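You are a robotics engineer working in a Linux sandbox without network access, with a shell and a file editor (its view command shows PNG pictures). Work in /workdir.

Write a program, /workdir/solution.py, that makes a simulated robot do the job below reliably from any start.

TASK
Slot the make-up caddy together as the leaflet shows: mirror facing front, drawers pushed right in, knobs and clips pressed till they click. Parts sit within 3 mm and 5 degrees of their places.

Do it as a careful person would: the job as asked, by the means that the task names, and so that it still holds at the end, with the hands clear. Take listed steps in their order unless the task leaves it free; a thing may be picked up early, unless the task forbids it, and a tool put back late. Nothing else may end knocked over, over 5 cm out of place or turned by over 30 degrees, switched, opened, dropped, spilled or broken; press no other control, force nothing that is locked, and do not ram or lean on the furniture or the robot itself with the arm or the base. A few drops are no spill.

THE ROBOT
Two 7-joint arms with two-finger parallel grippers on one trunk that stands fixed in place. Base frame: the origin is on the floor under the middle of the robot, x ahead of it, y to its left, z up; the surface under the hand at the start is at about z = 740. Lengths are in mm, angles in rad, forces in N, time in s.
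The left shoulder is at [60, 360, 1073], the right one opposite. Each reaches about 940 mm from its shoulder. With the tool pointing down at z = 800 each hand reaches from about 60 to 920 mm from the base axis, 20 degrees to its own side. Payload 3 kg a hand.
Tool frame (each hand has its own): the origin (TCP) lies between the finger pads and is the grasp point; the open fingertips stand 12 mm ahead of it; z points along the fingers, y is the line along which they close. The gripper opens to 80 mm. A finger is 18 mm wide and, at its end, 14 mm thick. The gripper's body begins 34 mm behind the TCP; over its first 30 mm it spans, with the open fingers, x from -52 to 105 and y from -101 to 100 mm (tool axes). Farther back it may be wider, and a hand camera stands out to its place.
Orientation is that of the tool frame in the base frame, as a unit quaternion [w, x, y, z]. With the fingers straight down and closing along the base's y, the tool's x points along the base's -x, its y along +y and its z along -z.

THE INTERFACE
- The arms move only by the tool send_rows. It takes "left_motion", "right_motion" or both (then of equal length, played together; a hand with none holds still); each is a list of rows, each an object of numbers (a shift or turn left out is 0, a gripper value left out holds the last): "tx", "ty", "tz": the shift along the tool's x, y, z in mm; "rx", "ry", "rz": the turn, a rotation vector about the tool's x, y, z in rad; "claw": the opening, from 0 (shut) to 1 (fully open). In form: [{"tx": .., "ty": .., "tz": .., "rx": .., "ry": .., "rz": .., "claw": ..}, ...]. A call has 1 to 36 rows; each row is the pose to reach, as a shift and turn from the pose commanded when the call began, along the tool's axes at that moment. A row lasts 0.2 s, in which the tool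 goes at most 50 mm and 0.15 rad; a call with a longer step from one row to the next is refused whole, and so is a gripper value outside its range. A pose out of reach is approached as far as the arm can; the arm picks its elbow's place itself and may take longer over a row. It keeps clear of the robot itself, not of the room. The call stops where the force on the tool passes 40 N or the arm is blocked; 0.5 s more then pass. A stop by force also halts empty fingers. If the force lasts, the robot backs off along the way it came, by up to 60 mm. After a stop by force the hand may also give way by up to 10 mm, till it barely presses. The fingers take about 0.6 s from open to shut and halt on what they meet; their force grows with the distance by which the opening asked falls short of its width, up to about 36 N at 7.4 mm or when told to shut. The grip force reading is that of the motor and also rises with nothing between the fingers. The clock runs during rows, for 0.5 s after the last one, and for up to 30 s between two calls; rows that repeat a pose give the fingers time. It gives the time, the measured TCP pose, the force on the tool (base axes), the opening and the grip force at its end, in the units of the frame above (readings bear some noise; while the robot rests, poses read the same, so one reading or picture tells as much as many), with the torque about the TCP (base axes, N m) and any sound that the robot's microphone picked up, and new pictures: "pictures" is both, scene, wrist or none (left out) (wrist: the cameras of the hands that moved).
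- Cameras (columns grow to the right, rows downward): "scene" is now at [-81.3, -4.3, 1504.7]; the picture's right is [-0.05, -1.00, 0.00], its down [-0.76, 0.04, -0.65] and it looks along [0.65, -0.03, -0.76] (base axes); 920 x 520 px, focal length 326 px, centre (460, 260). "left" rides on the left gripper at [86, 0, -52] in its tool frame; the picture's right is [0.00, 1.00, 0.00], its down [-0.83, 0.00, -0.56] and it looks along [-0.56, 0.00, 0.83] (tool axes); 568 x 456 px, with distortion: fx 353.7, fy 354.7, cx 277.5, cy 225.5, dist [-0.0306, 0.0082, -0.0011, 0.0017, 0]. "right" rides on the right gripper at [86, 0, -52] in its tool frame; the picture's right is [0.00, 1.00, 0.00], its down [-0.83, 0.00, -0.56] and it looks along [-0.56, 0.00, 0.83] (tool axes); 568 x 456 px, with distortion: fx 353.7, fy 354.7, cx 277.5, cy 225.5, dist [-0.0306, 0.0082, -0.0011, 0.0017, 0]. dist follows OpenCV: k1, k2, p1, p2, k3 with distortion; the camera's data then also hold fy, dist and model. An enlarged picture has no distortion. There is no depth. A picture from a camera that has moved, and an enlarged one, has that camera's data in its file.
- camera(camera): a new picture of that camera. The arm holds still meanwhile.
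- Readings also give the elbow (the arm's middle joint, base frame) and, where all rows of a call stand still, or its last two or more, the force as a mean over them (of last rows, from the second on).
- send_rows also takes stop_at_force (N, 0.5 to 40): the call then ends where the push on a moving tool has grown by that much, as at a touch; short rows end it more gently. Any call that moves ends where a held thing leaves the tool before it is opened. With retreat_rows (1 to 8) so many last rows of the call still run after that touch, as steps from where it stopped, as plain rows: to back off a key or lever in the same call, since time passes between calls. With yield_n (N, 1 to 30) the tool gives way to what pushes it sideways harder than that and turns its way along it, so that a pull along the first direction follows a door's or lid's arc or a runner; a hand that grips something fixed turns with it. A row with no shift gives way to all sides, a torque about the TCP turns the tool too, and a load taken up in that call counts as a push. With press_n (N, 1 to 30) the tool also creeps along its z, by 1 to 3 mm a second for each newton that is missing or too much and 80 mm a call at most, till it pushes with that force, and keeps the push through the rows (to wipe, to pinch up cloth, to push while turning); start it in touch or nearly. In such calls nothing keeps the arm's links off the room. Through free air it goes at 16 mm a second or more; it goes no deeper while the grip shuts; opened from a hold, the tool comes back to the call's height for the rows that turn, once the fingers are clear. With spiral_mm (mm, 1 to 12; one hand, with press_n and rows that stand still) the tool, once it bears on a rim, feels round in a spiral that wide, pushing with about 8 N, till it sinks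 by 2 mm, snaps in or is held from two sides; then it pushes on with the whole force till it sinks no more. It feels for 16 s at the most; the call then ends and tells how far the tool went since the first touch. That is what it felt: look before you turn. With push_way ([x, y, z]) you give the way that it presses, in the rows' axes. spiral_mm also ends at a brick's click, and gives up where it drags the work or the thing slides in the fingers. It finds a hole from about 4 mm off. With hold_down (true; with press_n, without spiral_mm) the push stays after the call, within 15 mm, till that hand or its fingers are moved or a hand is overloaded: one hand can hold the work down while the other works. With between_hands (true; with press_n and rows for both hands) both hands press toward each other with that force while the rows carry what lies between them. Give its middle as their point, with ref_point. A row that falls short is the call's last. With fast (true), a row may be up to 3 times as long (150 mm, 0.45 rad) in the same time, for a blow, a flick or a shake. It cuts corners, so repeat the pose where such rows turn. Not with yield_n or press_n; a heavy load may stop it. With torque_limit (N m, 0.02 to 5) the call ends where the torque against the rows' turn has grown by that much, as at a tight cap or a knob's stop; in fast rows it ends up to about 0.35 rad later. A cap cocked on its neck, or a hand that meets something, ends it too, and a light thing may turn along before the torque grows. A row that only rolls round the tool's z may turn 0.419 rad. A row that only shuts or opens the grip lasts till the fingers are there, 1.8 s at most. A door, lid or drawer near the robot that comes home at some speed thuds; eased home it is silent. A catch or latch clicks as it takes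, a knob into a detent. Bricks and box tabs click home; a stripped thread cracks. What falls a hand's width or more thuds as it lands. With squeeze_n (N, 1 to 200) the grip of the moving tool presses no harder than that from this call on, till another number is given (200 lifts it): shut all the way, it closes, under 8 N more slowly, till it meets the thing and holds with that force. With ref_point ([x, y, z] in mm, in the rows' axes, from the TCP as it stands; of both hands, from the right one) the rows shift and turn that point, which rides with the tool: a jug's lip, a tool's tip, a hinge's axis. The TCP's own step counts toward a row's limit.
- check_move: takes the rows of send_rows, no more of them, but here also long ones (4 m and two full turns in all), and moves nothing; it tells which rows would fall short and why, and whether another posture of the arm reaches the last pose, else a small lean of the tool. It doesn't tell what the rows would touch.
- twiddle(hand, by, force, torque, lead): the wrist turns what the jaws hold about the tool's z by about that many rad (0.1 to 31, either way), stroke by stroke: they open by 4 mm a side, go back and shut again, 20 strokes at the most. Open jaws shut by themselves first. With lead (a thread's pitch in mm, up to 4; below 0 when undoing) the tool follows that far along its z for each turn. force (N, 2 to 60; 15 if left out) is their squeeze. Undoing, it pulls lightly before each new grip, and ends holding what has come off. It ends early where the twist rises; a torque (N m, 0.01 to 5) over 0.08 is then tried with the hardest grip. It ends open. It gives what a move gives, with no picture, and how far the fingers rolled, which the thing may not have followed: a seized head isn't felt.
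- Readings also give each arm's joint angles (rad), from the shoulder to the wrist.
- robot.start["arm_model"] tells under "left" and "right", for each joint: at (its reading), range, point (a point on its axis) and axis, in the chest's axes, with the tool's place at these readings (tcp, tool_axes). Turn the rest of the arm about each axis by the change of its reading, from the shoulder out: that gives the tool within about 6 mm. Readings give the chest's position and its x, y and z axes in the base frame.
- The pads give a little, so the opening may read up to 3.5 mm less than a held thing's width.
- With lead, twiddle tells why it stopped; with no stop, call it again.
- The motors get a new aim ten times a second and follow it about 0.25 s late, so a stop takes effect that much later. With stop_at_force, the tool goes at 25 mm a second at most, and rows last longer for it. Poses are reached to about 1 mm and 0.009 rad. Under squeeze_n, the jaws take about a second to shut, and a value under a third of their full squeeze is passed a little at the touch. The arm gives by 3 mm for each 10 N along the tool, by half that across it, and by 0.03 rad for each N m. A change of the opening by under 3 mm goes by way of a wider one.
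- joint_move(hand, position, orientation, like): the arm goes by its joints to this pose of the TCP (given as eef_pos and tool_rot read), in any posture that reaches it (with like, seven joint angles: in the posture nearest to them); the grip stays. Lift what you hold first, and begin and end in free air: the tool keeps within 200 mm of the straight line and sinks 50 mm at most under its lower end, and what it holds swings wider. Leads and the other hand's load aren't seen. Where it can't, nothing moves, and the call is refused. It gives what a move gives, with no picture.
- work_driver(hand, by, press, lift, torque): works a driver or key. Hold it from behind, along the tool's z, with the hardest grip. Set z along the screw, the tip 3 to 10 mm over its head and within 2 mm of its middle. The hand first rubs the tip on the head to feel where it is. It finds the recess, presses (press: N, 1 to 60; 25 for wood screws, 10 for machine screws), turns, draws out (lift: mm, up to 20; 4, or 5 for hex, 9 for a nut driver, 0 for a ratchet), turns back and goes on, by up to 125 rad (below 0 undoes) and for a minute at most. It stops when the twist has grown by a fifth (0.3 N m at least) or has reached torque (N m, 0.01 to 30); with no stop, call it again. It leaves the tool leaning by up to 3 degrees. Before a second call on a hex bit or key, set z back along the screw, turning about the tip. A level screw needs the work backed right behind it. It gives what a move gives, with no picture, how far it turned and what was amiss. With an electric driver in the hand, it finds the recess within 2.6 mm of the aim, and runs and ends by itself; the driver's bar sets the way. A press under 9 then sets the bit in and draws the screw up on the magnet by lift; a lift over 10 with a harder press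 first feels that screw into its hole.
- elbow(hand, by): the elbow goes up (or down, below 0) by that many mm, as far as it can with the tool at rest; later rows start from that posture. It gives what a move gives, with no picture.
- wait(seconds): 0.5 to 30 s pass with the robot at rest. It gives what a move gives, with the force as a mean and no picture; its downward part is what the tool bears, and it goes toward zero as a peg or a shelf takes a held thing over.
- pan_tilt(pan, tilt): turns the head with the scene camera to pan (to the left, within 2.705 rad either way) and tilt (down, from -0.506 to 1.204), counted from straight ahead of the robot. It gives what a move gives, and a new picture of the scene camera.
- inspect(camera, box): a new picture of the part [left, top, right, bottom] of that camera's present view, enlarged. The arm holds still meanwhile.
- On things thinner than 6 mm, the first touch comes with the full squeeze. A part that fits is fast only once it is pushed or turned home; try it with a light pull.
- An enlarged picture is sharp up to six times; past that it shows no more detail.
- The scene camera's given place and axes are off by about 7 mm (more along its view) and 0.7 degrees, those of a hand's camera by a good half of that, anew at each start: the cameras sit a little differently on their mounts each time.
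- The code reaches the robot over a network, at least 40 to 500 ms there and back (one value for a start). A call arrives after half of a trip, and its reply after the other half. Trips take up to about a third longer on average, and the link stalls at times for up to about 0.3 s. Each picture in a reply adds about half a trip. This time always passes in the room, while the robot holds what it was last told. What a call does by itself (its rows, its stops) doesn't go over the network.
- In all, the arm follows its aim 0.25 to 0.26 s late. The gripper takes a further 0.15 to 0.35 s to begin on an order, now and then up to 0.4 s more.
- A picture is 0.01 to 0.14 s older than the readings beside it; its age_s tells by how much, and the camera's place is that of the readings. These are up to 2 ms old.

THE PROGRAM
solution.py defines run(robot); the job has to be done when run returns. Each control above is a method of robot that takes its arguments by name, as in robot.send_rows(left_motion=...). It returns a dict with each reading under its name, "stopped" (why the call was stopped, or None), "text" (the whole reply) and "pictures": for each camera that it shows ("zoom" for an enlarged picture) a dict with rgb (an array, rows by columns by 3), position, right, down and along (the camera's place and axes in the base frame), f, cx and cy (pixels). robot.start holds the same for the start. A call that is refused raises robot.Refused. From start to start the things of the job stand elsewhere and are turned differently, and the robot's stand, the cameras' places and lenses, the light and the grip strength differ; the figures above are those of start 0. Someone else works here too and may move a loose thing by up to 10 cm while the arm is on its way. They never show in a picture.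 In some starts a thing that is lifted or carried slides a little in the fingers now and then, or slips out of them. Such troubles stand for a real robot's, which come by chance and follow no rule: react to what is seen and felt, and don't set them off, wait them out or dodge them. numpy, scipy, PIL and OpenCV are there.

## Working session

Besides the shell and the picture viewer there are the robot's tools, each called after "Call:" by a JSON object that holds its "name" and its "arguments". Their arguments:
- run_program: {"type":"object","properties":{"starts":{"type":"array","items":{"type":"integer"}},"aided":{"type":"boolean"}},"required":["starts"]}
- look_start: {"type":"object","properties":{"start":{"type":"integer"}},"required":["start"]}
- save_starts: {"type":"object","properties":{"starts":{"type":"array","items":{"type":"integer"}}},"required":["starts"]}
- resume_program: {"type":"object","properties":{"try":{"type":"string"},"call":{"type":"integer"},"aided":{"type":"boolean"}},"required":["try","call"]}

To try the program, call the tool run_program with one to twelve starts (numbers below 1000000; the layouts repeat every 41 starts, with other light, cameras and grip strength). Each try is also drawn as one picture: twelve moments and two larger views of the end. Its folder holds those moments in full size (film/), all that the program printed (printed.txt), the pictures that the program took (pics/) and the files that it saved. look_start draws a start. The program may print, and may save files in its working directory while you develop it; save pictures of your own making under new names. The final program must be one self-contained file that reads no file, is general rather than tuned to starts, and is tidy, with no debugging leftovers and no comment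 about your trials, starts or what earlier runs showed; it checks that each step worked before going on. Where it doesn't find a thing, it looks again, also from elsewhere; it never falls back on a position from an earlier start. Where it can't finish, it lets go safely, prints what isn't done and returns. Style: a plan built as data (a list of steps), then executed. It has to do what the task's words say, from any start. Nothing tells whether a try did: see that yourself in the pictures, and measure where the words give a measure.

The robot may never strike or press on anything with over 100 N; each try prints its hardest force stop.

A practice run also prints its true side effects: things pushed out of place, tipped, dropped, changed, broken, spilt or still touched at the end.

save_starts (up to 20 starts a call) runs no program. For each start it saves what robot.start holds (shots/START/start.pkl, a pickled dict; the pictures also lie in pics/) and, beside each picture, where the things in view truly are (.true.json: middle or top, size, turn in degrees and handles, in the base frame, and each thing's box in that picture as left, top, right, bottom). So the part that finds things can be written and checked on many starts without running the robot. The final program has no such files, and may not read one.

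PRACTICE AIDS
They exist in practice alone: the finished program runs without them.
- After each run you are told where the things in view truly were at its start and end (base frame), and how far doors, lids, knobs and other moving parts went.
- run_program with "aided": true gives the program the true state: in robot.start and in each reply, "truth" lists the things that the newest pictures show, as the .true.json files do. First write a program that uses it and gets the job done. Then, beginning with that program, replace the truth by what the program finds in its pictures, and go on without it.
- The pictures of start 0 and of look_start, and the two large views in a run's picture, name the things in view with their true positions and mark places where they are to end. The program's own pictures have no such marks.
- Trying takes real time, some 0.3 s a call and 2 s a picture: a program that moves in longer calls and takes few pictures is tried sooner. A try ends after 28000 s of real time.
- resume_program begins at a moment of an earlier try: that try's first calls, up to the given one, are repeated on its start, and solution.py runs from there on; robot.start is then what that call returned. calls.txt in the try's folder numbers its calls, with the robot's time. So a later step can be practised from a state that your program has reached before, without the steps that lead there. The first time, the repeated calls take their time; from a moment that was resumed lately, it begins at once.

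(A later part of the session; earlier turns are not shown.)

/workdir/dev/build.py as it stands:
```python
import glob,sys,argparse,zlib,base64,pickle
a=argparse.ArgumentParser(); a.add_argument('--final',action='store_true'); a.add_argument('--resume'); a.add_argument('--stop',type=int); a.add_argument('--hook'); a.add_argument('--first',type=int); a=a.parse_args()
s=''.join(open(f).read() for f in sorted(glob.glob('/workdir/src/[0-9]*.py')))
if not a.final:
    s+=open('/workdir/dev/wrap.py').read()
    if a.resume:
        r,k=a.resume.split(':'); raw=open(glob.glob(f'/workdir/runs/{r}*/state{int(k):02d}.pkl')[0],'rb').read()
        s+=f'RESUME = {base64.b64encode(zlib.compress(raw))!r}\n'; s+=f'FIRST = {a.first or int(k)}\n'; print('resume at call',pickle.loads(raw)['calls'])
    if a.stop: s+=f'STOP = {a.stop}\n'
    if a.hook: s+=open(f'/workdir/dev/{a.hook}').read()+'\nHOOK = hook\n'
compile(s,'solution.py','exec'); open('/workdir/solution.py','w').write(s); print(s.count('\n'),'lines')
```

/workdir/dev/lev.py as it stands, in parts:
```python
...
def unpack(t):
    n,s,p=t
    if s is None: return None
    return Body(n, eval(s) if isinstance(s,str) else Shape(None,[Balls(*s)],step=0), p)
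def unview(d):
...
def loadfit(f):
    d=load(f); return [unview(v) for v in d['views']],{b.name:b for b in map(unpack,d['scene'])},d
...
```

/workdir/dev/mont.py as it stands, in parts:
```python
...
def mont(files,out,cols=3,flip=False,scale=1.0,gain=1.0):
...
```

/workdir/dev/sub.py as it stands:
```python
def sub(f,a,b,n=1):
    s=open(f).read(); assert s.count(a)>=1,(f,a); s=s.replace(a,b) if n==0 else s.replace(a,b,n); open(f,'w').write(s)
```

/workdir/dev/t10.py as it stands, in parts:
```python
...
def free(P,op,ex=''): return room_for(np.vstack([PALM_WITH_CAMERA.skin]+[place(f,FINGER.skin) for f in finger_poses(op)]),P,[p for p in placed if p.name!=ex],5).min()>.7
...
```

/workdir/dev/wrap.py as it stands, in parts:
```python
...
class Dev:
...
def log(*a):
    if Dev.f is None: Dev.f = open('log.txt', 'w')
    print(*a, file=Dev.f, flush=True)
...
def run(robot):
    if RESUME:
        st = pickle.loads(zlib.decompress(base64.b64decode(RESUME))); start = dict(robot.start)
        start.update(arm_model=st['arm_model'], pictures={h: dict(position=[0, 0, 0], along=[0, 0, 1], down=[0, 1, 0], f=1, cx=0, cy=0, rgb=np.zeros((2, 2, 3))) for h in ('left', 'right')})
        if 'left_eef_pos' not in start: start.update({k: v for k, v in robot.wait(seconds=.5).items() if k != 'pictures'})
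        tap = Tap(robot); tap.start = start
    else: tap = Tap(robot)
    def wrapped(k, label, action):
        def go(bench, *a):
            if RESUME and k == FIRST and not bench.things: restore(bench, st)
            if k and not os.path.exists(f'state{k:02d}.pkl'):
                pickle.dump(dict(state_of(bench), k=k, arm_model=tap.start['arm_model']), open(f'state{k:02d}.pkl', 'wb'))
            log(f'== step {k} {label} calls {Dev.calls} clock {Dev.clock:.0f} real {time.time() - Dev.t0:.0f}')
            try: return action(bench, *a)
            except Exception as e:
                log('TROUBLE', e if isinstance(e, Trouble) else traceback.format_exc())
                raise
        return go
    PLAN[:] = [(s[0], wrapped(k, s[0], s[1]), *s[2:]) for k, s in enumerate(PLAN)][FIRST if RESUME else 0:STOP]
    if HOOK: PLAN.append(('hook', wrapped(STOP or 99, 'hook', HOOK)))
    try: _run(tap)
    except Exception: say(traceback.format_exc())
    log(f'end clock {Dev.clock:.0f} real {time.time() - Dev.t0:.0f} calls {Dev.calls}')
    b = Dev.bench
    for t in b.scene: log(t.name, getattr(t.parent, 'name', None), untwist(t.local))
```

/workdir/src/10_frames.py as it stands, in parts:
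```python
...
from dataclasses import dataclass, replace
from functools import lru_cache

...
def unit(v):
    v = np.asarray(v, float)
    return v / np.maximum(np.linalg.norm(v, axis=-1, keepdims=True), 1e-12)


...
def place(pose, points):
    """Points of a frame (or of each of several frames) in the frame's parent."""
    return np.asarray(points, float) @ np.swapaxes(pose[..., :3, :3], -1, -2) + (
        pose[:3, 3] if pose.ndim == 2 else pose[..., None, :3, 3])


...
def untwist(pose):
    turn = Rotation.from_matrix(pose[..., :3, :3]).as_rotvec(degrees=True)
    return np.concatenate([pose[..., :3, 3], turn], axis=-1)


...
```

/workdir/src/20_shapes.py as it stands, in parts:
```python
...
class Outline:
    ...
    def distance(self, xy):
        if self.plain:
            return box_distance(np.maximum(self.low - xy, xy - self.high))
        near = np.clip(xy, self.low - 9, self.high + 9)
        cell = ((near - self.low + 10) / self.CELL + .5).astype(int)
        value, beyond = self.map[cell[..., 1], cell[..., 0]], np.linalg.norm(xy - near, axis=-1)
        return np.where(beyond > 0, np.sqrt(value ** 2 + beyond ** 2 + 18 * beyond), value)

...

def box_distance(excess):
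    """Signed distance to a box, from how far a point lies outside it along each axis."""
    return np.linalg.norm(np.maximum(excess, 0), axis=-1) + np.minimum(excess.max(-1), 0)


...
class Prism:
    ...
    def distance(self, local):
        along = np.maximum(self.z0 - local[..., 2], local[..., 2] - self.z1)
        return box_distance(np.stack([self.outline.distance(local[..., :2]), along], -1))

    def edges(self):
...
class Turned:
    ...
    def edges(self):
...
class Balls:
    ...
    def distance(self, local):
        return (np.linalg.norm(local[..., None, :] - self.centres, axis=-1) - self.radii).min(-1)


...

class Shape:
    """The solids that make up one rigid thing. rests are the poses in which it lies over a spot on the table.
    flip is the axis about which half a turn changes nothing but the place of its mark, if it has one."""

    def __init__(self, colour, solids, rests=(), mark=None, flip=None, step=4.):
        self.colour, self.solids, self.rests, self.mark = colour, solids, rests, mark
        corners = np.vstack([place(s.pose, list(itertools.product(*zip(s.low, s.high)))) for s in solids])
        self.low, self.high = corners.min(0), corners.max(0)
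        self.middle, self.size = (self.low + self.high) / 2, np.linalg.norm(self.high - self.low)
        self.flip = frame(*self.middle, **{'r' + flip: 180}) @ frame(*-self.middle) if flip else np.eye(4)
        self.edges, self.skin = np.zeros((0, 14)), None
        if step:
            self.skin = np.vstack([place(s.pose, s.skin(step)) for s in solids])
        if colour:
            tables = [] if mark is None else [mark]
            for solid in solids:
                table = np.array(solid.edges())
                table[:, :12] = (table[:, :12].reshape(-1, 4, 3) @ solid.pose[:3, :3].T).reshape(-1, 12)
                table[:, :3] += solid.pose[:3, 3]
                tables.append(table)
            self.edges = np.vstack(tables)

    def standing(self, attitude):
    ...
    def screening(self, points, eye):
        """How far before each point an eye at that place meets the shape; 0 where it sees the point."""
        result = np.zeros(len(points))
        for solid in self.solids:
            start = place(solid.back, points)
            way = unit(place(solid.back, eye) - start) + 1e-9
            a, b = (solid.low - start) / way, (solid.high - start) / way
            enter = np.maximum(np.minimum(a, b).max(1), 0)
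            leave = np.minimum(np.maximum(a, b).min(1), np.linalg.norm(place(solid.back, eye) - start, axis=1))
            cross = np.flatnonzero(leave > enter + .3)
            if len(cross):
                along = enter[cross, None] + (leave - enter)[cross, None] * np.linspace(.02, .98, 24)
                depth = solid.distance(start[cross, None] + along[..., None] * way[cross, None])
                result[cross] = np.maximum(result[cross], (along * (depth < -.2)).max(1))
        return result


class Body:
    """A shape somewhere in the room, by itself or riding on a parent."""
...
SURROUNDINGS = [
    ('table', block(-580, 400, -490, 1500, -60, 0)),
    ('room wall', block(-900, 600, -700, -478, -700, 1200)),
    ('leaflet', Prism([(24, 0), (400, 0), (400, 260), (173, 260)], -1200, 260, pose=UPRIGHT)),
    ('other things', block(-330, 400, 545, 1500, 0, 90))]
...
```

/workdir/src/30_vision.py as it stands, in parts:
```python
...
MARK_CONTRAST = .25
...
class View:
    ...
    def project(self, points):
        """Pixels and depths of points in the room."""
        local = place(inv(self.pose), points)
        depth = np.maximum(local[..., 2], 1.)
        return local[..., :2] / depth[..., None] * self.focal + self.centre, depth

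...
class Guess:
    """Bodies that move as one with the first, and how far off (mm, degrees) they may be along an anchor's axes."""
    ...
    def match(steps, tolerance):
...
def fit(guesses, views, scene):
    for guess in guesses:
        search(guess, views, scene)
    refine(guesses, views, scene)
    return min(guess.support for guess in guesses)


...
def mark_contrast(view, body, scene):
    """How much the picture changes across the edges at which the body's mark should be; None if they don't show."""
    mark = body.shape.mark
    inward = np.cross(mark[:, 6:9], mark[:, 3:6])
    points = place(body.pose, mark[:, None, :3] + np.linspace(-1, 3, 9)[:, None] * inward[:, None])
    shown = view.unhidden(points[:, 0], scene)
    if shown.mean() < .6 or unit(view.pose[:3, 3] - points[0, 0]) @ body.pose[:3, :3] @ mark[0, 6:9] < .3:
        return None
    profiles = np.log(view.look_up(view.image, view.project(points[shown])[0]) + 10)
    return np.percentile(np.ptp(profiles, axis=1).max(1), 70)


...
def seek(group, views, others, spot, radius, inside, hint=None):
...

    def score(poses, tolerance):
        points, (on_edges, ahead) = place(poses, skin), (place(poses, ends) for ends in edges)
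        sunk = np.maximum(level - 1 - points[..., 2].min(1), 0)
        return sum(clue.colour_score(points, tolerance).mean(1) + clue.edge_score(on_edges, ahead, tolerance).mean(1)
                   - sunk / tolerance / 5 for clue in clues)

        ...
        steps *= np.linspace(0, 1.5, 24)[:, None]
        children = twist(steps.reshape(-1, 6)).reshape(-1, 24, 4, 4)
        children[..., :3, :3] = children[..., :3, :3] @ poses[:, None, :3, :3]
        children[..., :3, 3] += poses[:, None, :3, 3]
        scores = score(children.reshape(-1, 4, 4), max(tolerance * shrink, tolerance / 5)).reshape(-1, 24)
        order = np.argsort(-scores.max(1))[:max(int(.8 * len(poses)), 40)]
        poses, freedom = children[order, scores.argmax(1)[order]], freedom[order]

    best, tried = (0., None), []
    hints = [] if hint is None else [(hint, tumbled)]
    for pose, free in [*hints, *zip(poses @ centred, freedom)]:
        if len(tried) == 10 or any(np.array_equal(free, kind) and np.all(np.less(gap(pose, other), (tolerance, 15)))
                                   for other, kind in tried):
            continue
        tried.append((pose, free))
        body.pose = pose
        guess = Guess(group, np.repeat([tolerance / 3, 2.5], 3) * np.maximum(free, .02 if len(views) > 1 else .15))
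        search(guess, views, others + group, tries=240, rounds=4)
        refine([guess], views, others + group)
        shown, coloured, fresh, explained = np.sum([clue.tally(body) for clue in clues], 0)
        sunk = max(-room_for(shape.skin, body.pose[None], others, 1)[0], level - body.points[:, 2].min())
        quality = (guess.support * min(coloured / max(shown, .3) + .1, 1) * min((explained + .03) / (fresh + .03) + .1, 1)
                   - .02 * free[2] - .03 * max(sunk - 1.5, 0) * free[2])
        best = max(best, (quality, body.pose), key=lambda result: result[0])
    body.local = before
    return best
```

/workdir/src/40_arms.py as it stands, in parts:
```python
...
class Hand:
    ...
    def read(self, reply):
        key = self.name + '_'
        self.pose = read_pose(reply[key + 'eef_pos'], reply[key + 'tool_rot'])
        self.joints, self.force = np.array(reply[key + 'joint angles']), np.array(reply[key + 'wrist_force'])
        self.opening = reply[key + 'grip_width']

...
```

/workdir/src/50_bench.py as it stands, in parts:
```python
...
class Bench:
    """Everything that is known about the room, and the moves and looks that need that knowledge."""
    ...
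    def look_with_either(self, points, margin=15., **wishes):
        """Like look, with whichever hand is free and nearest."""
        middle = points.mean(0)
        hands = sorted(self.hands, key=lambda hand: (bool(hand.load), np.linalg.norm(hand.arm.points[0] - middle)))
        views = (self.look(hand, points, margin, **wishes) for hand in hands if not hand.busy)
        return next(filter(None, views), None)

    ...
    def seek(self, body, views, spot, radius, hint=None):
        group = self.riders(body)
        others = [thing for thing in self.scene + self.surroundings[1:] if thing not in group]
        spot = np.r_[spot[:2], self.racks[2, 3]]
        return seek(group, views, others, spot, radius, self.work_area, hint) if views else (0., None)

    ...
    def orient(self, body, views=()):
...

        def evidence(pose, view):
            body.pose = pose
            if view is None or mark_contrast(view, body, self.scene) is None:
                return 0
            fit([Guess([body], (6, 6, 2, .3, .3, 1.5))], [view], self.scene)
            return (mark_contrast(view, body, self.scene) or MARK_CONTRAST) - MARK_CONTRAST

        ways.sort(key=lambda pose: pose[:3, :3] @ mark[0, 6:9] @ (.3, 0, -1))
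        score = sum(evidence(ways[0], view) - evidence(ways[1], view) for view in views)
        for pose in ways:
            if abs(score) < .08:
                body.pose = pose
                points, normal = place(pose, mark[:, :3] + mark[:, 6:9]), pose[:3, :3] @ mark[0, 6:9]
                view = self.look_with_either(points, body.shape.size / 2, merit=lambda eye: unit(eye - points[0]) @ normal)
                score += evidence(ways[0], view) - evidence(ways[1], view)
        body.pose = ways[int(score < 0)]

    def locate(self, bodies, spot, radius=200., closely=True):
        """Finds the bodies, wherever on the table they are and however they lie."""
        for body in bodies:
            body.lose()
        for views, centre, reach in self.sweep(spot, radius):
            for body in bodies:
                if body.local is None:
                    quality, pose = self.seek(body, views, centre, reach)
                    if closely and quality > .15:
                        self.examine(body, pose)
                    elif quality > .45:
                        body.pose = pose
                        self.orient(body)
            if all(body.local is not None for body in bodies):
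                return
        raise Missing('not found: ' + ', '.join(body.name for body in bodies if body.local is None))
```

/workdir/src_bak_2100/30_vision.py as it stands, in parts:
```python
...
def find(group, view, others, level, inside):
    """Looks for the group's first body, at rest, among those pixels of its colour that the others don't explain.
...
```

```bash
cd /workdir; grep -h "right clip" runs/023_start14/log.txt | cut -c1-150; grep -h "seek .* clip views 3" runs/023*/log.txt | awk '{print $9}' | tr '\n' ' '; cat > /tmp/a.py <<'EOF'
exec(open('/workdir/dev/lev.py').read().split("if __name__")[0])
import re
ims=[]
for r in (14,13):
  for l in open(f'runs/023_start{r}/log.txt'):
    m=re.match(r'  (f\d+) .* seek right clip views 3',l)
    if m:
        views,sc,d=loadfit(f'runs/023_start{r}/{m[1]}.pkl')
        for v in views:
            c=v.project(np.r_[d['spot'][:2],746.])[0].astype(int); im=v.rgb[max(c[1]-90,0):c[1]+90,max(c[0]-110,0):c[0]+110,::-1][::-1,::-1]
            ims.append(cv2.resize(im,(440,360),interpolation=cv2.INTER_CUBIC))
mont(ims,'pics/a.png',3)
EOF
python /tmp/a.py
```

```text
  f040 2.0s seek right clip views 1 r 170 q 0.76 [717.93 -71.47 744.92  47.32 -95.63 -95.65]
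  f041 16.5s seek right clip views 3 r 27 q 0.81 [711.43 -67.57 739.76   0.44  -1.41  54.23]
  mark right clip 0.12 [ 711.21  -67.78  752.26 -159.83  -81.84   -2.13]
  f042 0.3s | right clip [ 0.08  1.3   1.   -0.02  0.02 -0.11] sup 0.62 n 52
  mark right clip 0.68 [ 711.29  -66.48  753.25 -159.92  -81.7    -2.09]
  mark right clip 0.07 [ 711.21  -67.78  752.26 -159.83  -81.84   -2.13]
  f043 0.2s | right clip [ 0.65 -0.45 -0.41 -0.02  0.15  1.12] sup 0.56 n 68
  mark right clip 0.16 [ 711.88  -68.24  751.85 -158.97  -83.36   -1.9 ]
  mark right clip 0.04 [ 711.21  -67.78  752.26 -159.83  -81.84   -2.13]
  f044 0.3s | right clip [-1.08 -1.43 -2.28  0.07  0.02 -0.37] sup 0.56 n 62
  mark right clip 0.04 [ 710.13  -69.22  749.98 -160.03  -81.3    -2.15]
right clip None [ 711.21  -67.78  752.26 -159.83  -81.84   -2.13]
27 27 27 27 27 27 27 27 27 27 27 27 27 27 27 27 27 27 Traceback (most recent call last):
  File "/tmp/a.py", line 8, in <module>
    views,sc,d=loadfit(f'runs/023_start{r}/{m[1]}.pkl')
               ~~~~~~~^^^^^^^^^^^^^^^^^^^^^^^^^^^^^^^^^
  File "<string>", line 9, in loadfit
AttributeError: 'NoneType' object has no attribute 'name'
```

View /workdir/pics/a.png

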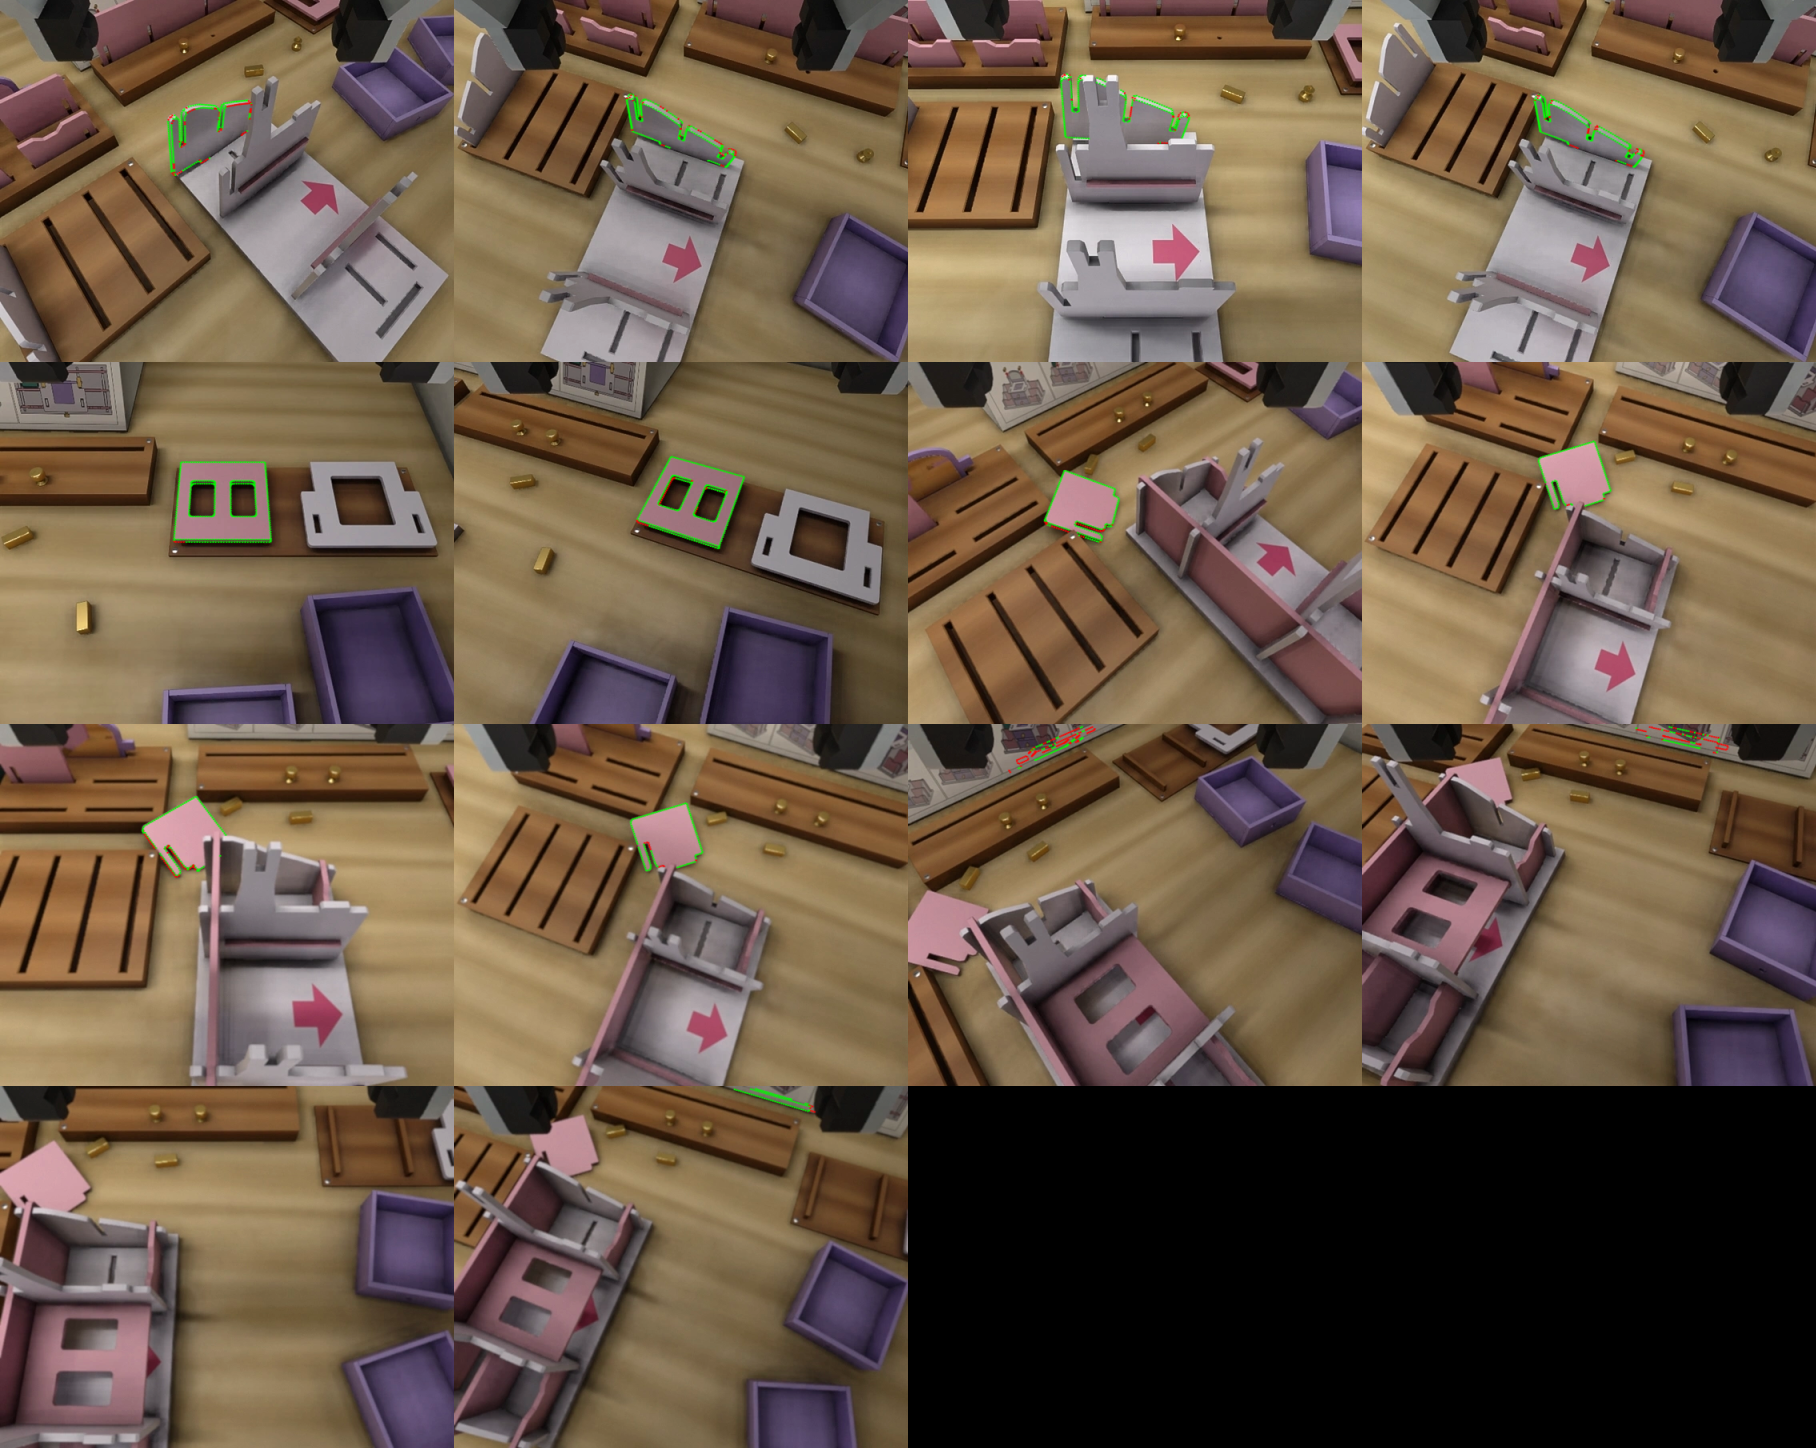

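```bash
cd /workdir; python - <<'EOF'
exec(open('dev/sub.py').read())
sub('dev/lev.py',"    if s is None: return None\n","    if s is None: return Body(n,Shape(None,[dict(SURROUNDINGS)[n]],step=0),p) if n in dict(SURROUNDINGS) else None\n")
EOF
python /tmp/a.py
```

```text
(no output)
```

View /workdir/pics/a.png

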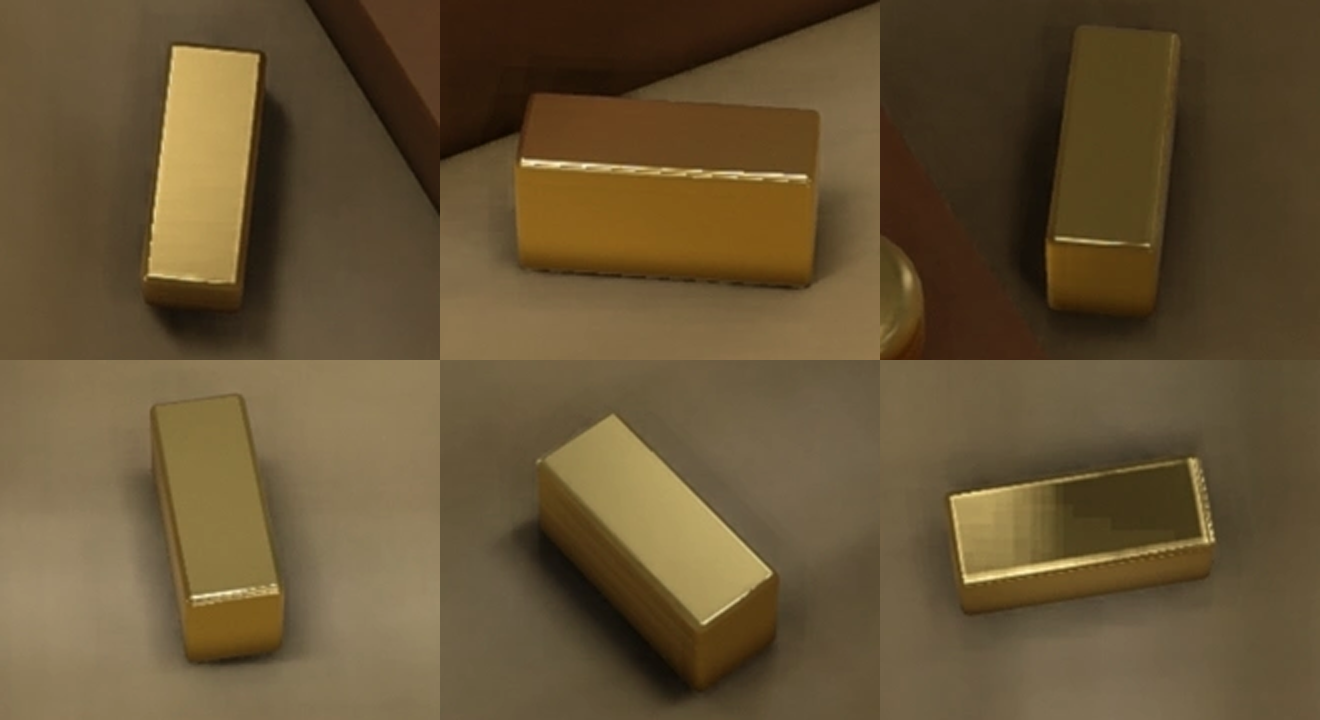

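```bash
cd /workdir; python - <<'EOF'
exec(open('dev/sub.py').read())
f='src/50_bench.py'
s=open(f).read()
a=s.index("        def evidence(pose, view):"); b=s.index("    def locate(self")
s=s[:a]+'''        def evidence(pose, view):
            body.pose = pose
            contrast = mark_contrast(view, body, self.scene)
            return 0 if contrast is None else min(contrast - MARK_CONTRAST, MARK_CONTRAST)

        ways.sort(key=lambda pose: pose[:3, :3] @ mark[0, 6:9] @ (.3, 0, -1))
        score = sum(evidence(ways[0], view) - evidence(ways[1], view) for view in views)
        for sign, (pose, flipped) in ((1, ways), (-1, ways[::-1])):
            if abs(score) < .15:
                body.pose = pose
                points, normal = place(pose, mark[:, :3] + mark[:, 6:9]), pose[:3, :3] @ mark[0, 6:9]
                view = self.look_with_either(points, body.shape.size / 2, merit=lambda eye: unit(eye - points[0]) @ normal)
                body.pose = flipped
                if view and fit([Guess([body], (6, 6, 2, .3, .3, 1.5))], [view], self.scene) > .4:
                    flipped = body.pose
                    score += sign * (evidence(flipped @ body.shape.flip, view) - evidence(flipped, view))
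        body.pose = ways[int(score < 0)]

'''+s[b:]
open(f,'w').write(s)
f='src/30_vision.py'
sub(f,"np.percentile(np.ptp(profiles, axis=1).max(1), 70)","np.percentile(np.ptp(profiles, axis=1).max(1), 60)")
sub(f,"    best, tried = (0., None), []\n","    finds, tried = [], []\n")
sub(f,"""                   - .02 * free[2] - .03 * max(sunk - 1.5, 0) * free[2])
        best = max(best, (quality, body.pose), key=lambda result: result[0])
    body.local = before
    return best""","""                   - free[2] * (.07 + .03 * max(sunk - 1.5, 0)))
        finds.append((quality * (guess.support * guess.seen) ** .4, quality, body.pose))
    body.local = before
    return max(finds, key=lambda find: find[0])[1:]""")
f='src/20_shapes.py'
sub(f,"""                tables.append(table)
            self.edges = np.vstack(tables)
""","""                tables.append(table[~flush(table, [other for other in solids if other is not solid])])
            self.edges = np.vstack(tables)
""")
sub(f,'''class Shape:
''','''def flush(edges, solids):
    """Which of the edges don't show, since one of the solids carries one of their faces on."""
    def filled(one, other):
        points = edges[:, :3] + .6 * (one * edges[:, 6:9] + other * edges[:, 9:12])
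        return np.any([np.zeros(len(edges))] + [solid.distance(place(solid.back, points)) < 0 for solid in solids], 0)
    return (filled(1, -1) | filled(-1, 1)) & ~filled(1, 1)


class Shape:
''')
EOF
cat > dev/t16.py <<'EOF'
"""re-run logged seeks: t16.py PATTERN RUNGLOB"""
import os,sys,resource
os.environ['OMP_NUM_THREADS']=os.environ['OPENBLAS_NUM_THREADS']='1'
exec(open('/workdir/dev/lev.py').read().split("if __name__")[0])
import re
rss=lambda: resource.getrusage(resource.RUSAGE_SELF).ru_maxrss//1024
print('rss',rss())
class B: work_area=Bench.work_area
for r in sorted(glob.glob(f'runs/{sys.argv[2]}')):
  for l in open(f'{r}/log.txt'):
    m=re.match(r'  (f\d+) .* seek '+sys.argv[1],l)
    if m:
        views,sc,d=loadfit(f'{r}/{m[1]}.pkl'); n,s=d['find']; b=Body(n,eval(s)); B.racks=d['racks']
        group=[b]+[Body(n,eval(s),p,b) for n,s,p in d['riders']]
        t=time.time(); q,p=seek(group,views,list(sc.values()),d['spot'],d['radius'],B().work_area,d['hint'])
        print(r[5:],m[1],n,len(views),f'{q:.2f} {time.time()-t:.1f}s',untwist(p),'was',l.split(' q ')[1].strip(),'rss',rss(),views[0].size,flush=True)
EOF
python dev/t16.py ".* drawer" '023_start1[34]' & python dev/t16.py "(cup|right clip)" '023_start[25]'; wait
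```

```text
rss 138
023_start2 f025 cup 1 0.84 9.7s [505.38 298.97 739.32   0.49  -0.7  -14.86] was 0.84 [505.24 298.92 739.35   0.47  -0.7  -14.53] rss 508 [920 520]
rss 138
023_start13 f018 lower drawer 1 0.92 10.6s [ 481.46 -224.18  740.41   -0.15    0.03  -82.9 ] was 0.97 [ 481.88 -224.31  777.23 -118.91 -134.82   -0.01] rss 443 [920 520]
023_start2 f026 cup 3 0.74 7.7s [502.9  297.57 739.59   0.01   0.05 -15.04] was 0.76 [502.7  297.56 738.79   0.02   0.18 -15.08] rss 508 [568 453]
023_start2 f039 right clip 1 0.82 1.7s [692.66 -14.36 739.65  -0.14   0.02  35.57] was 0.79 [692.68 -14.37 739.65  -0.13   0.02  35.54] rss 508 [920 520]
023_start13 f019 lower drawer 3 0.91 9.8s [ 481.94 -224.88  740.24   -0.02    0.06  -82.83] was 1.00 [ 481.89 -224.92  777.23 -119.05 -134.96   -0.03] rss 443 [568 453]
023_start2 f040 right clip 3 0.88 4.5s [694.03 -14.34 739.18  -1.46  -1.69  37.34] was 0.91 [694.05 -14.35 739.14  -1.62  -1.59  37.44] rss 508 [568 453]
023_start5 f024 cup 1 0.65 5.4s [ 773.57  260.91  739.94    0.58   -0.47 -178.81] was 0.67 [ 773.76  261.    739.94    0.56   -0.39 -178.76] rss 548 [920 520]
023_start13 f021 upper drawer 1 0.90 8.8s [ 585.62 -462.9   740.4    -0.43    0.04  -75.45] was 0.95 [ 586.33 -463.03  777.23 -109.71 -142.34    0.24] rss 478 [920 520]
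023_start5 f025 cup 3 0.57 7.8s [774.29 261.86 739.9   -0.    -0.04 179.19] was 0.59 [773.91 262.06 738.     0.31  -0.19 179.55] rss 548 [568 453]
023_start13 f022 upper drawer 3 0.91 9.9s [ 586.9  -463.43  740.26   -0.12   -0.04  -75.25] was 0.99 [ 586.89 -463.64  777.24 -109.9  -142.51    0.01] rss 478 [568 453]
023_start5 f039 right clip 1 0.60 3.1s [718.55 -31.26 739.94   0.05   0.05 -50.87] was 0.69 [718.51 -31.46 739.94   0.06   0.06 -51.09] rss 548 [920 520]
023_start5 f040 right clip 3 0.85 5.3s [718.45 -29.74 739.94  -0.    -0.   -54.97] was 0.85 [718.51 -29.72 739.94   0.     0.   125.07] rss 548 [568 453]
023_start14 f019 lower drawer 1 0.99 6.5s [ 477.32 -434.39  739.99    0.14   -0.03 -105.99] was 0.99 [ 477.75 -434.98  776.69 -143.43 -108.06   -0.13] rss 510 [920 520]
023_start14 f020 lower drawer 3 0.95 11.0s [ 476.25 -434.53  739.9    -0.09   -0.06 -106.16] was 0.99 [ 476.35 -434.79  776.86 -143.85 -108.11    0.01] rss 510 [568 453]
023_start14 f022 upper drawer 1 0.88 12.5s [ 476.57 -290.51  739.86    0.11    0.24   95.06] was 0.96 [ 476.7  -290.93  776.53 -121.35 -132.56    0.07] rss 510 [920 520]
023_start14 f023 upper drawer 3 0.85 10.9s [ 475.   -290.34  739.9    -0.02    0.01  -84.94] was 0.96 [ 474.93 -290.43  776.88 -121.55 -132.74   -0.1 ] rss 510 [568 453]
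```

```bash
cd /workdir; python - <<'EOF'
exec(open('dev/sub.py').read())
sub('src/10_frames.py',"""    return np.asarray(points, float) @ np.swapaxes(pose[..., :3, :3], -1, -2) + (
        pose[:3, 3] if pose.ndim == 2 else pose[..., None, :3, 3])
""","""    points = np.asarray(points, float)
    placed = pose[..., :3, :3].reshape(-1, 3) @ points.reshape(-1, 3).T + pose[..., :3, 3].reshape(-1, 1)
    return np.moveaxis(placed.reshape(*pose.shape[:-2], 3, *points.shape[:-1]), pose.ndim - 2, -1)
""")
f='src/20_shapes.py'
sub(f,"""        return (np.linalg.norm(local[..., None, :] - self.centres, axis=-1) - self.radii).min(-1)
""","""        x, y, z = np.moveaxis(local, -1, 0).copy()
        return reduce(np.minimum, (np.sqrt((x - a) ** 2 + (y - b) ** 2 + (z - c) ** 2) - radius
                                   for (a, b, c), radius in zip(self.centres, self.radii)))
""")
sub(f,"""            cross = np.flatnonzero(leave > enter + .3)
            if len(cross):
""","""            crossing = np.flatnonzero(leave > enter + .3)
            for cross in (crossing[k:k + 1000] for k in range(0, len(crossing), 1000)):
""")
sub('src/10_frames.py',"import lru_cache","import lru_cache, reduce")
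EOF
python /tmp/p.py | grep -v "^$" | cut -c1-130 | grep -v "Ordered\|List red\|ncalls"
```

```text
0.9186991869918699 216
         594684 function calls (594682 primitive calls) in 2.148 seconds
        1    0.039    0.039    2.148    2.148 /workdir/src/30_vision.py:328(seek)
     1519    0.179    0.000    0.690    0.000 /workdir/src/20_shapes.py:212(screening)
        1    0.009    0.009    0.621    0.621 /workdir/src/30_vision.py:273(__init__)
        9    0.005    0.001    0.609    0.068 /workdir/src/30_vision.py:138(search)
       64    0.026    0.000    0.590    0.009 /workdir/src/30_vision.py:111(hidden_from)
       55    0.000    0.000    0.568    0.010 /workdir/src/30_vision.py:85(unhidden)
    13845    0.509    0.000    0.509    0.000 {method 'reduce' of 'numpy.ufunc' objects}
       46    0.008    0.000    0.504    0.011 /workdir/src/30_vision.py:89(edges_of)
        9    0.010    0.001    0.462    0.051 /workdir/src/30_vision.py:174(refine)
    11716    0.233    0.000    0.438    0.000 /workdir/src/10_frames.py:65(place)
       13    0.000    0.000    0.297    0.023 /workdir/src/30_vision.py:339(score)
       10    0.066    0.007    0.283    0.028 /workdir/src/30_vision.py:50(edge_map)
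       17    0.000    0.000    0.269    0.016 {built-in method builtins.sum}
       26    0.000    0.000    0.245    0.009 /workdir/src/30_vision.py:342(<genexpr>)
0.9083536090835361 291
         1444235 function calls in 6.695 seconds
        1    0.102    0.102    6.695    6.695 /workdir/src/30_vision.py:328(seek)
       20    0.001    0.000    3.756    0.188 /workdir/src/30_vision.py:339(score)
       31    0.002    0.000    3.347    0.108 {built-in method builtins.sum}
       80    0.004    0.000    3.165    0.040 /workdir/src/30_vision.py:342(<genexpr>)
    30195    1.521    0.000    2.221    0.000 /workdir/src/10_frames.py:65(place)
       60    0.194    0.003    1.730    0.029 /workdir/src/30_vision.py:306(edge_score)
      699    0.923    0.001    1.609    0.002 /workdir/src/30_vision.py:36(look_up)
       93    0.038    0.000    1.585    0.017 /workdir/src/30_vision.py:301(colour_score)
      846    0.428    0.001    1.449    0.002 /workdir/src/30_vision.py:27(project)
      177    0.078    0.000    1.405    0.008 /workdir/src/30_vision.py:295(meet)
      171    0.058    0.000    1.343    0.008 /workdir/src/30_vision.py:111(hidden_from)
      147    0.001    0.000    1.281    0.009 /workdir/src/30_vision.py:85(unhidden)
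     3918    0.293    0.000    1.215    0.000 /workdir/src/20_shapes.py:212(screening)
      123    0.021    0.000    1.111    0.009 /workdir/src/30_vision.py:89(edges_of)
        8    0.022    0.003    1.039    0.130 /workdir/src/30_vision.py:174(refine)
        8    0.006    0.001    0.835    0.104 /workdir/src/30_vision.py:138(search)
```

```bash
cd /workdir; python - <<'EOF'
exec(open('dev/sub.py').read())
f='src/20_shapes.py'
sub(f,"""            return box_distance(np.maximum(self.low - xy, xy - self.high))
""","""            return box_distance(*np.moveaxis(np.maximum(self.low - xy, xy - self.high), -1, 0))
""")
sub(f,"""def box_distance(excess):
    \"\"\"Signed distance to a box, from how far a point lies outside it along each axis.\"\"\"
    return np.linalg.norm(np.maximum(excess, 0), axis=-1) + np.minimum(excess.max(-1), 0)
""","""def box_distance(a, b):
    \"\"\"Signed distance to a box, from how far a point lies outside it along two axes.\"\"\"
    return np.sqrt(np.maximum(a, 0) ** 2 + np.maximum(b, 0) ** 2) + np.minimum(np.maximum(a, b), 0)
""")
sub(f,"box_distance(np.stack([self.outline.distance(local[..., :2]), along], -1))","box_distance(self.outline.distance(local[..., :2]), along)")
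sub(f,"""        value, beyond = self.map[cell[..., 1], cell[..., 0]], np.linalg.norm(xy - near, axis=-1)
""","""        value, beyond = self.map[cell[..., 1], cell[..., 0]], box_distance(*np.moveaxis(abs(xy - near), -1, 0))
""")
f='src/30_vision.py'
sub(f,"""    def score(poses, tolerance):
""","""    def score(poses, tolerance):
        if len(poses) > 1000:
            return np.concatenate([score(half, tolerance) for half in np.array_split(poses, 2)])
""")
EOF
python /tmp/p.py | grep -v "^$" | cut -c1-130 | grep "^0\|seconds"; python dev/t16.py "(shelf|window board|lower knob)" '023_start[28]' & python dev/t16.py "(upper drawer|left clip|upper knob)" '023_start[79]'; wait
```

```text
0.9186991869918699 217
         602623 function calls (602573 primitive calls) in 1.850 seconds
0.9083536090835361 237
         1524028 function calls (1523840 primitive calls) in 5.265 seconds
rss 137
023_start2 f030 shelf 1 0.79 1.8s [ 735.   -332.21  755.49   -0.2    -0.08  -91.51] was 0.87 [ 749.86 -337.8   739.93   -0.06   -1.25  -92.1 ] rss 215 [920 520]
rss 137
023_start7 f023 upper drawer 1 0.93 1.9s [ 537.34 -215.69  739.95   -0.08    0.17  101.92] was 0.96 [ 536.89 -215.92  776.81 -113.25 -139.54    0.03] rss 215 [920 520]
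023_start2 f031 shelf 3 0.97 4.3s [ 734.83 -331.66  755.63   -0.01   -0.01  -91.46] was 0.97 [ 734.83 -331.65  755.63   -0.01    0.01   88.54] rss 268 [568 453]
023_start7 f024 upper drawer 3 0.94 5.5s [ 535.96 -215.62  739.99   -0.09    0.05  -78.04] was 0.98 [ 535.94 -215.66  776.98 -113.28 -139.85    0.09] rss 267 [568 453]
023_start2 f032 window board 1 0.74 1.5s [ 724.36 -477.22  755.48   -0.15   -0.08  -90.21] was 0.73 [ 724.42 -477.26  755.47   -0.14   -0.06  -90.2 ] rss 319 [920 520]
023_start7 f036 left clip 1 0.84 1.3s [ 727.67  -32.8   740.01   -0.     -0.15 -156.09] was 0.84 [ 727.44  -32.79  740.01   -0.01   -0.15 -156.1 ] rss 318 [920 520]
023_start2 f033 window board 3 0.91 3.8s [ 724.06 -476.53  755.61    0.      0.01  -90.11] was 0.91 [ 724.05 -476.52  755.61    0.      0.01  -90.11] rss 368 [568 453]
023_start7 f037 left clip 3 0.78 2.6s [728.58 -32.35 740.01   0.     0.    25.77] was 0.80 [728.45 -32.62 739.76  -1.03   1.75  25.77] rss 368 [568 453]
023_start2 f044 lower knob 1 0.66 1.2s [ 670.85 -196.22  746.16   25.7    85.37  -26.56] was 0.64 [ 670.82 -196.31  746.16   25.21   85.52  -26.03] rss 418 [920 520]
023_start7 f048 upper knob 1 0.66 1.6s [794.68 -49.79 762.03   0.31   0.01 155.28] was 0.65 [794.94 -49.89 762.03   0.03   0.21 -23.64] rss 417 [920 520]
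023_start2 f045 lower knob 3 0.73 4.8s [ 672.29 -196.07  746.15   24.65   85.49  -25.52] was 0.77 [ 671.95 -195.83  746.49   54.7    71.21    7.86] rss 468 [568 453]
023_start7 f049 upper knob 3 0.90 5.0s [ 796.65  -49.7   762.01    0.     -0.01 -126.08] was 0.93 [ 796.68  -49.7   762.01    0.     -0.   -167.95] rss 468 [568 453]
023_start8 f030 shelf 1 0.59 1.1s [ 741.98 -306.85  740.14    0.08   -1.08  -85.85] was 0.58 [ 742.26 -307.2   740.11    0.08   -1.17  -86.02] rss 517 [920 520]
023_start9 f022 upper drawer 1 0.92 1.6s [ 504.19 -288.49  739.86    0.02    0.25   92.23] was 0.95 [ 504.21 -288.57  739.84    0.      0.26   92.24] rss 517 [920 520]
023_start8 f031 shelf 3 0.85 4.0s [ 730.33 -302.63  752.22   -7.19   -7.62  -94.13] was 0.89 [ 730.33 -302.64  752.21   -7.46    7.05   85.44] rss 567 [568 453]
023_start8 f032 window board 1 0.68 1.1s [ 728.51 -430.95  755.91   -0.1    -0.2   -87.6 ] was 0.76 [ 742.76 -438.45  740.54   -0.03   -1.63  -87.74] rss 616 [920 520]
023_start9 f023 upper drawer 3 0.91 5.4s [ 503.44 -288.56  739.67   -0.03   -0.03  -87.84] was 1.00 [ 503.45 -288.63  776.65 -124.8  -129.68   -0.03] rss 567 [568 453]
023_start9 f034 left clip 1 0.82 1.1s [705.04 -99.68 739.73   0.01  -0.12 124.45] was 0.81 [705.34 -99.85 739.73  -0.02  -0.13 123.44] rss 616 [920 520]
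023_start8 f033 window board 3 0.91 3.6s [ 727.57 -429.86  756.06    0.03   -0.03  -87.35] was 0.91 [ 727.58 -429.85  756.06    0.03   -0.03  -87.35] rss 666 [568 453]
023_start8 f044 lower knob 1 0.68 1.5s [744.97 -99.84 762.07   0.17   0.15  65.94] was 0.70 [ 746.05 -100.25  762.06   -0.11    0.19 -112.45] rss 715 [920 520]
023_start9 f035 left clip 3 0.81 3.2s [705.44 -98.94 739.73  -0.     0.   -57.97] was 0.79 [705.45 -98.93 739.73   0.     0.   121.89] rss 666 [568 453]
023_start9 f046 upper knob 1 0.67 1.4s [ 746.53 -100.66  761.74   -0.09    0.15  -58.37] was 0.67 [ 746.47 -100.38  761.74    0.24    0.06  158.08] rss 715 [920 520]
023_start8 f045 lower knob 3 0.92 4.9s [747.22 -99.83 762.05  -0.    -0.    -5.02] was 0.93 [ 747.22  -99.82  762.05    0.01   -0.   -167.27] rss 765 [568 453]
023_start9 f047 upper knob 3 0.91 4.0s [747.14 -99.63 761.74   0.     0.    32.45] was 0.92 [747.14 -99.66 761.74   0.     0.     7.97] rss 765 [568 453]
```

```bash
cd /workdir; python - <<'EOF'
exec(open('dev/sub.py').read())
f='src/30_vision.py'
sub(f,"""    def score(poses, tolerance):
        if len(poses) > 1000:
            return np.concatenate([score(half, tolerance) for half in np.array_split(poses, 2)])
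""","""    def score(poses, tolerance):
        return np.concatenate([score_some(poses[k:k + 1000], tolerance) for k in range(0, len(poses), 1000)])

    def score_some(poses, tolerance):
""")
sub('dev/wrap.py',"calls {Dev.calls}')\n    b = Dev","calls {Dev.calls} rss {__import__(\"resource\").getrusage(0).ru_maxrss // 1024} cpu {time.process_time():.0f}')\n    b = Dev")
EOF
python dev/t16.py "(upper drawer|left clip|upper knob)" '023_start[79]' | tail -n 2; python dev/build.py
```

```text
023_start9 f046 upper knob 1 0.67 1.3s [ 746.53 -100.66  761.74   -0.09    0.15  -58.37] was 0.67 [ 746.47 -100.38  761.74    0.24    0.06  158.08] rss 243 [920 520]
023_start9 f047 upper knob 3 0.91 3.9s [747.14 -99.63 761.74   0.     0.    32.45] was 0.92 [747.14 -99.66 761.74   0.     0.     7.97] rss 243 [568 453]
2711 lines
```

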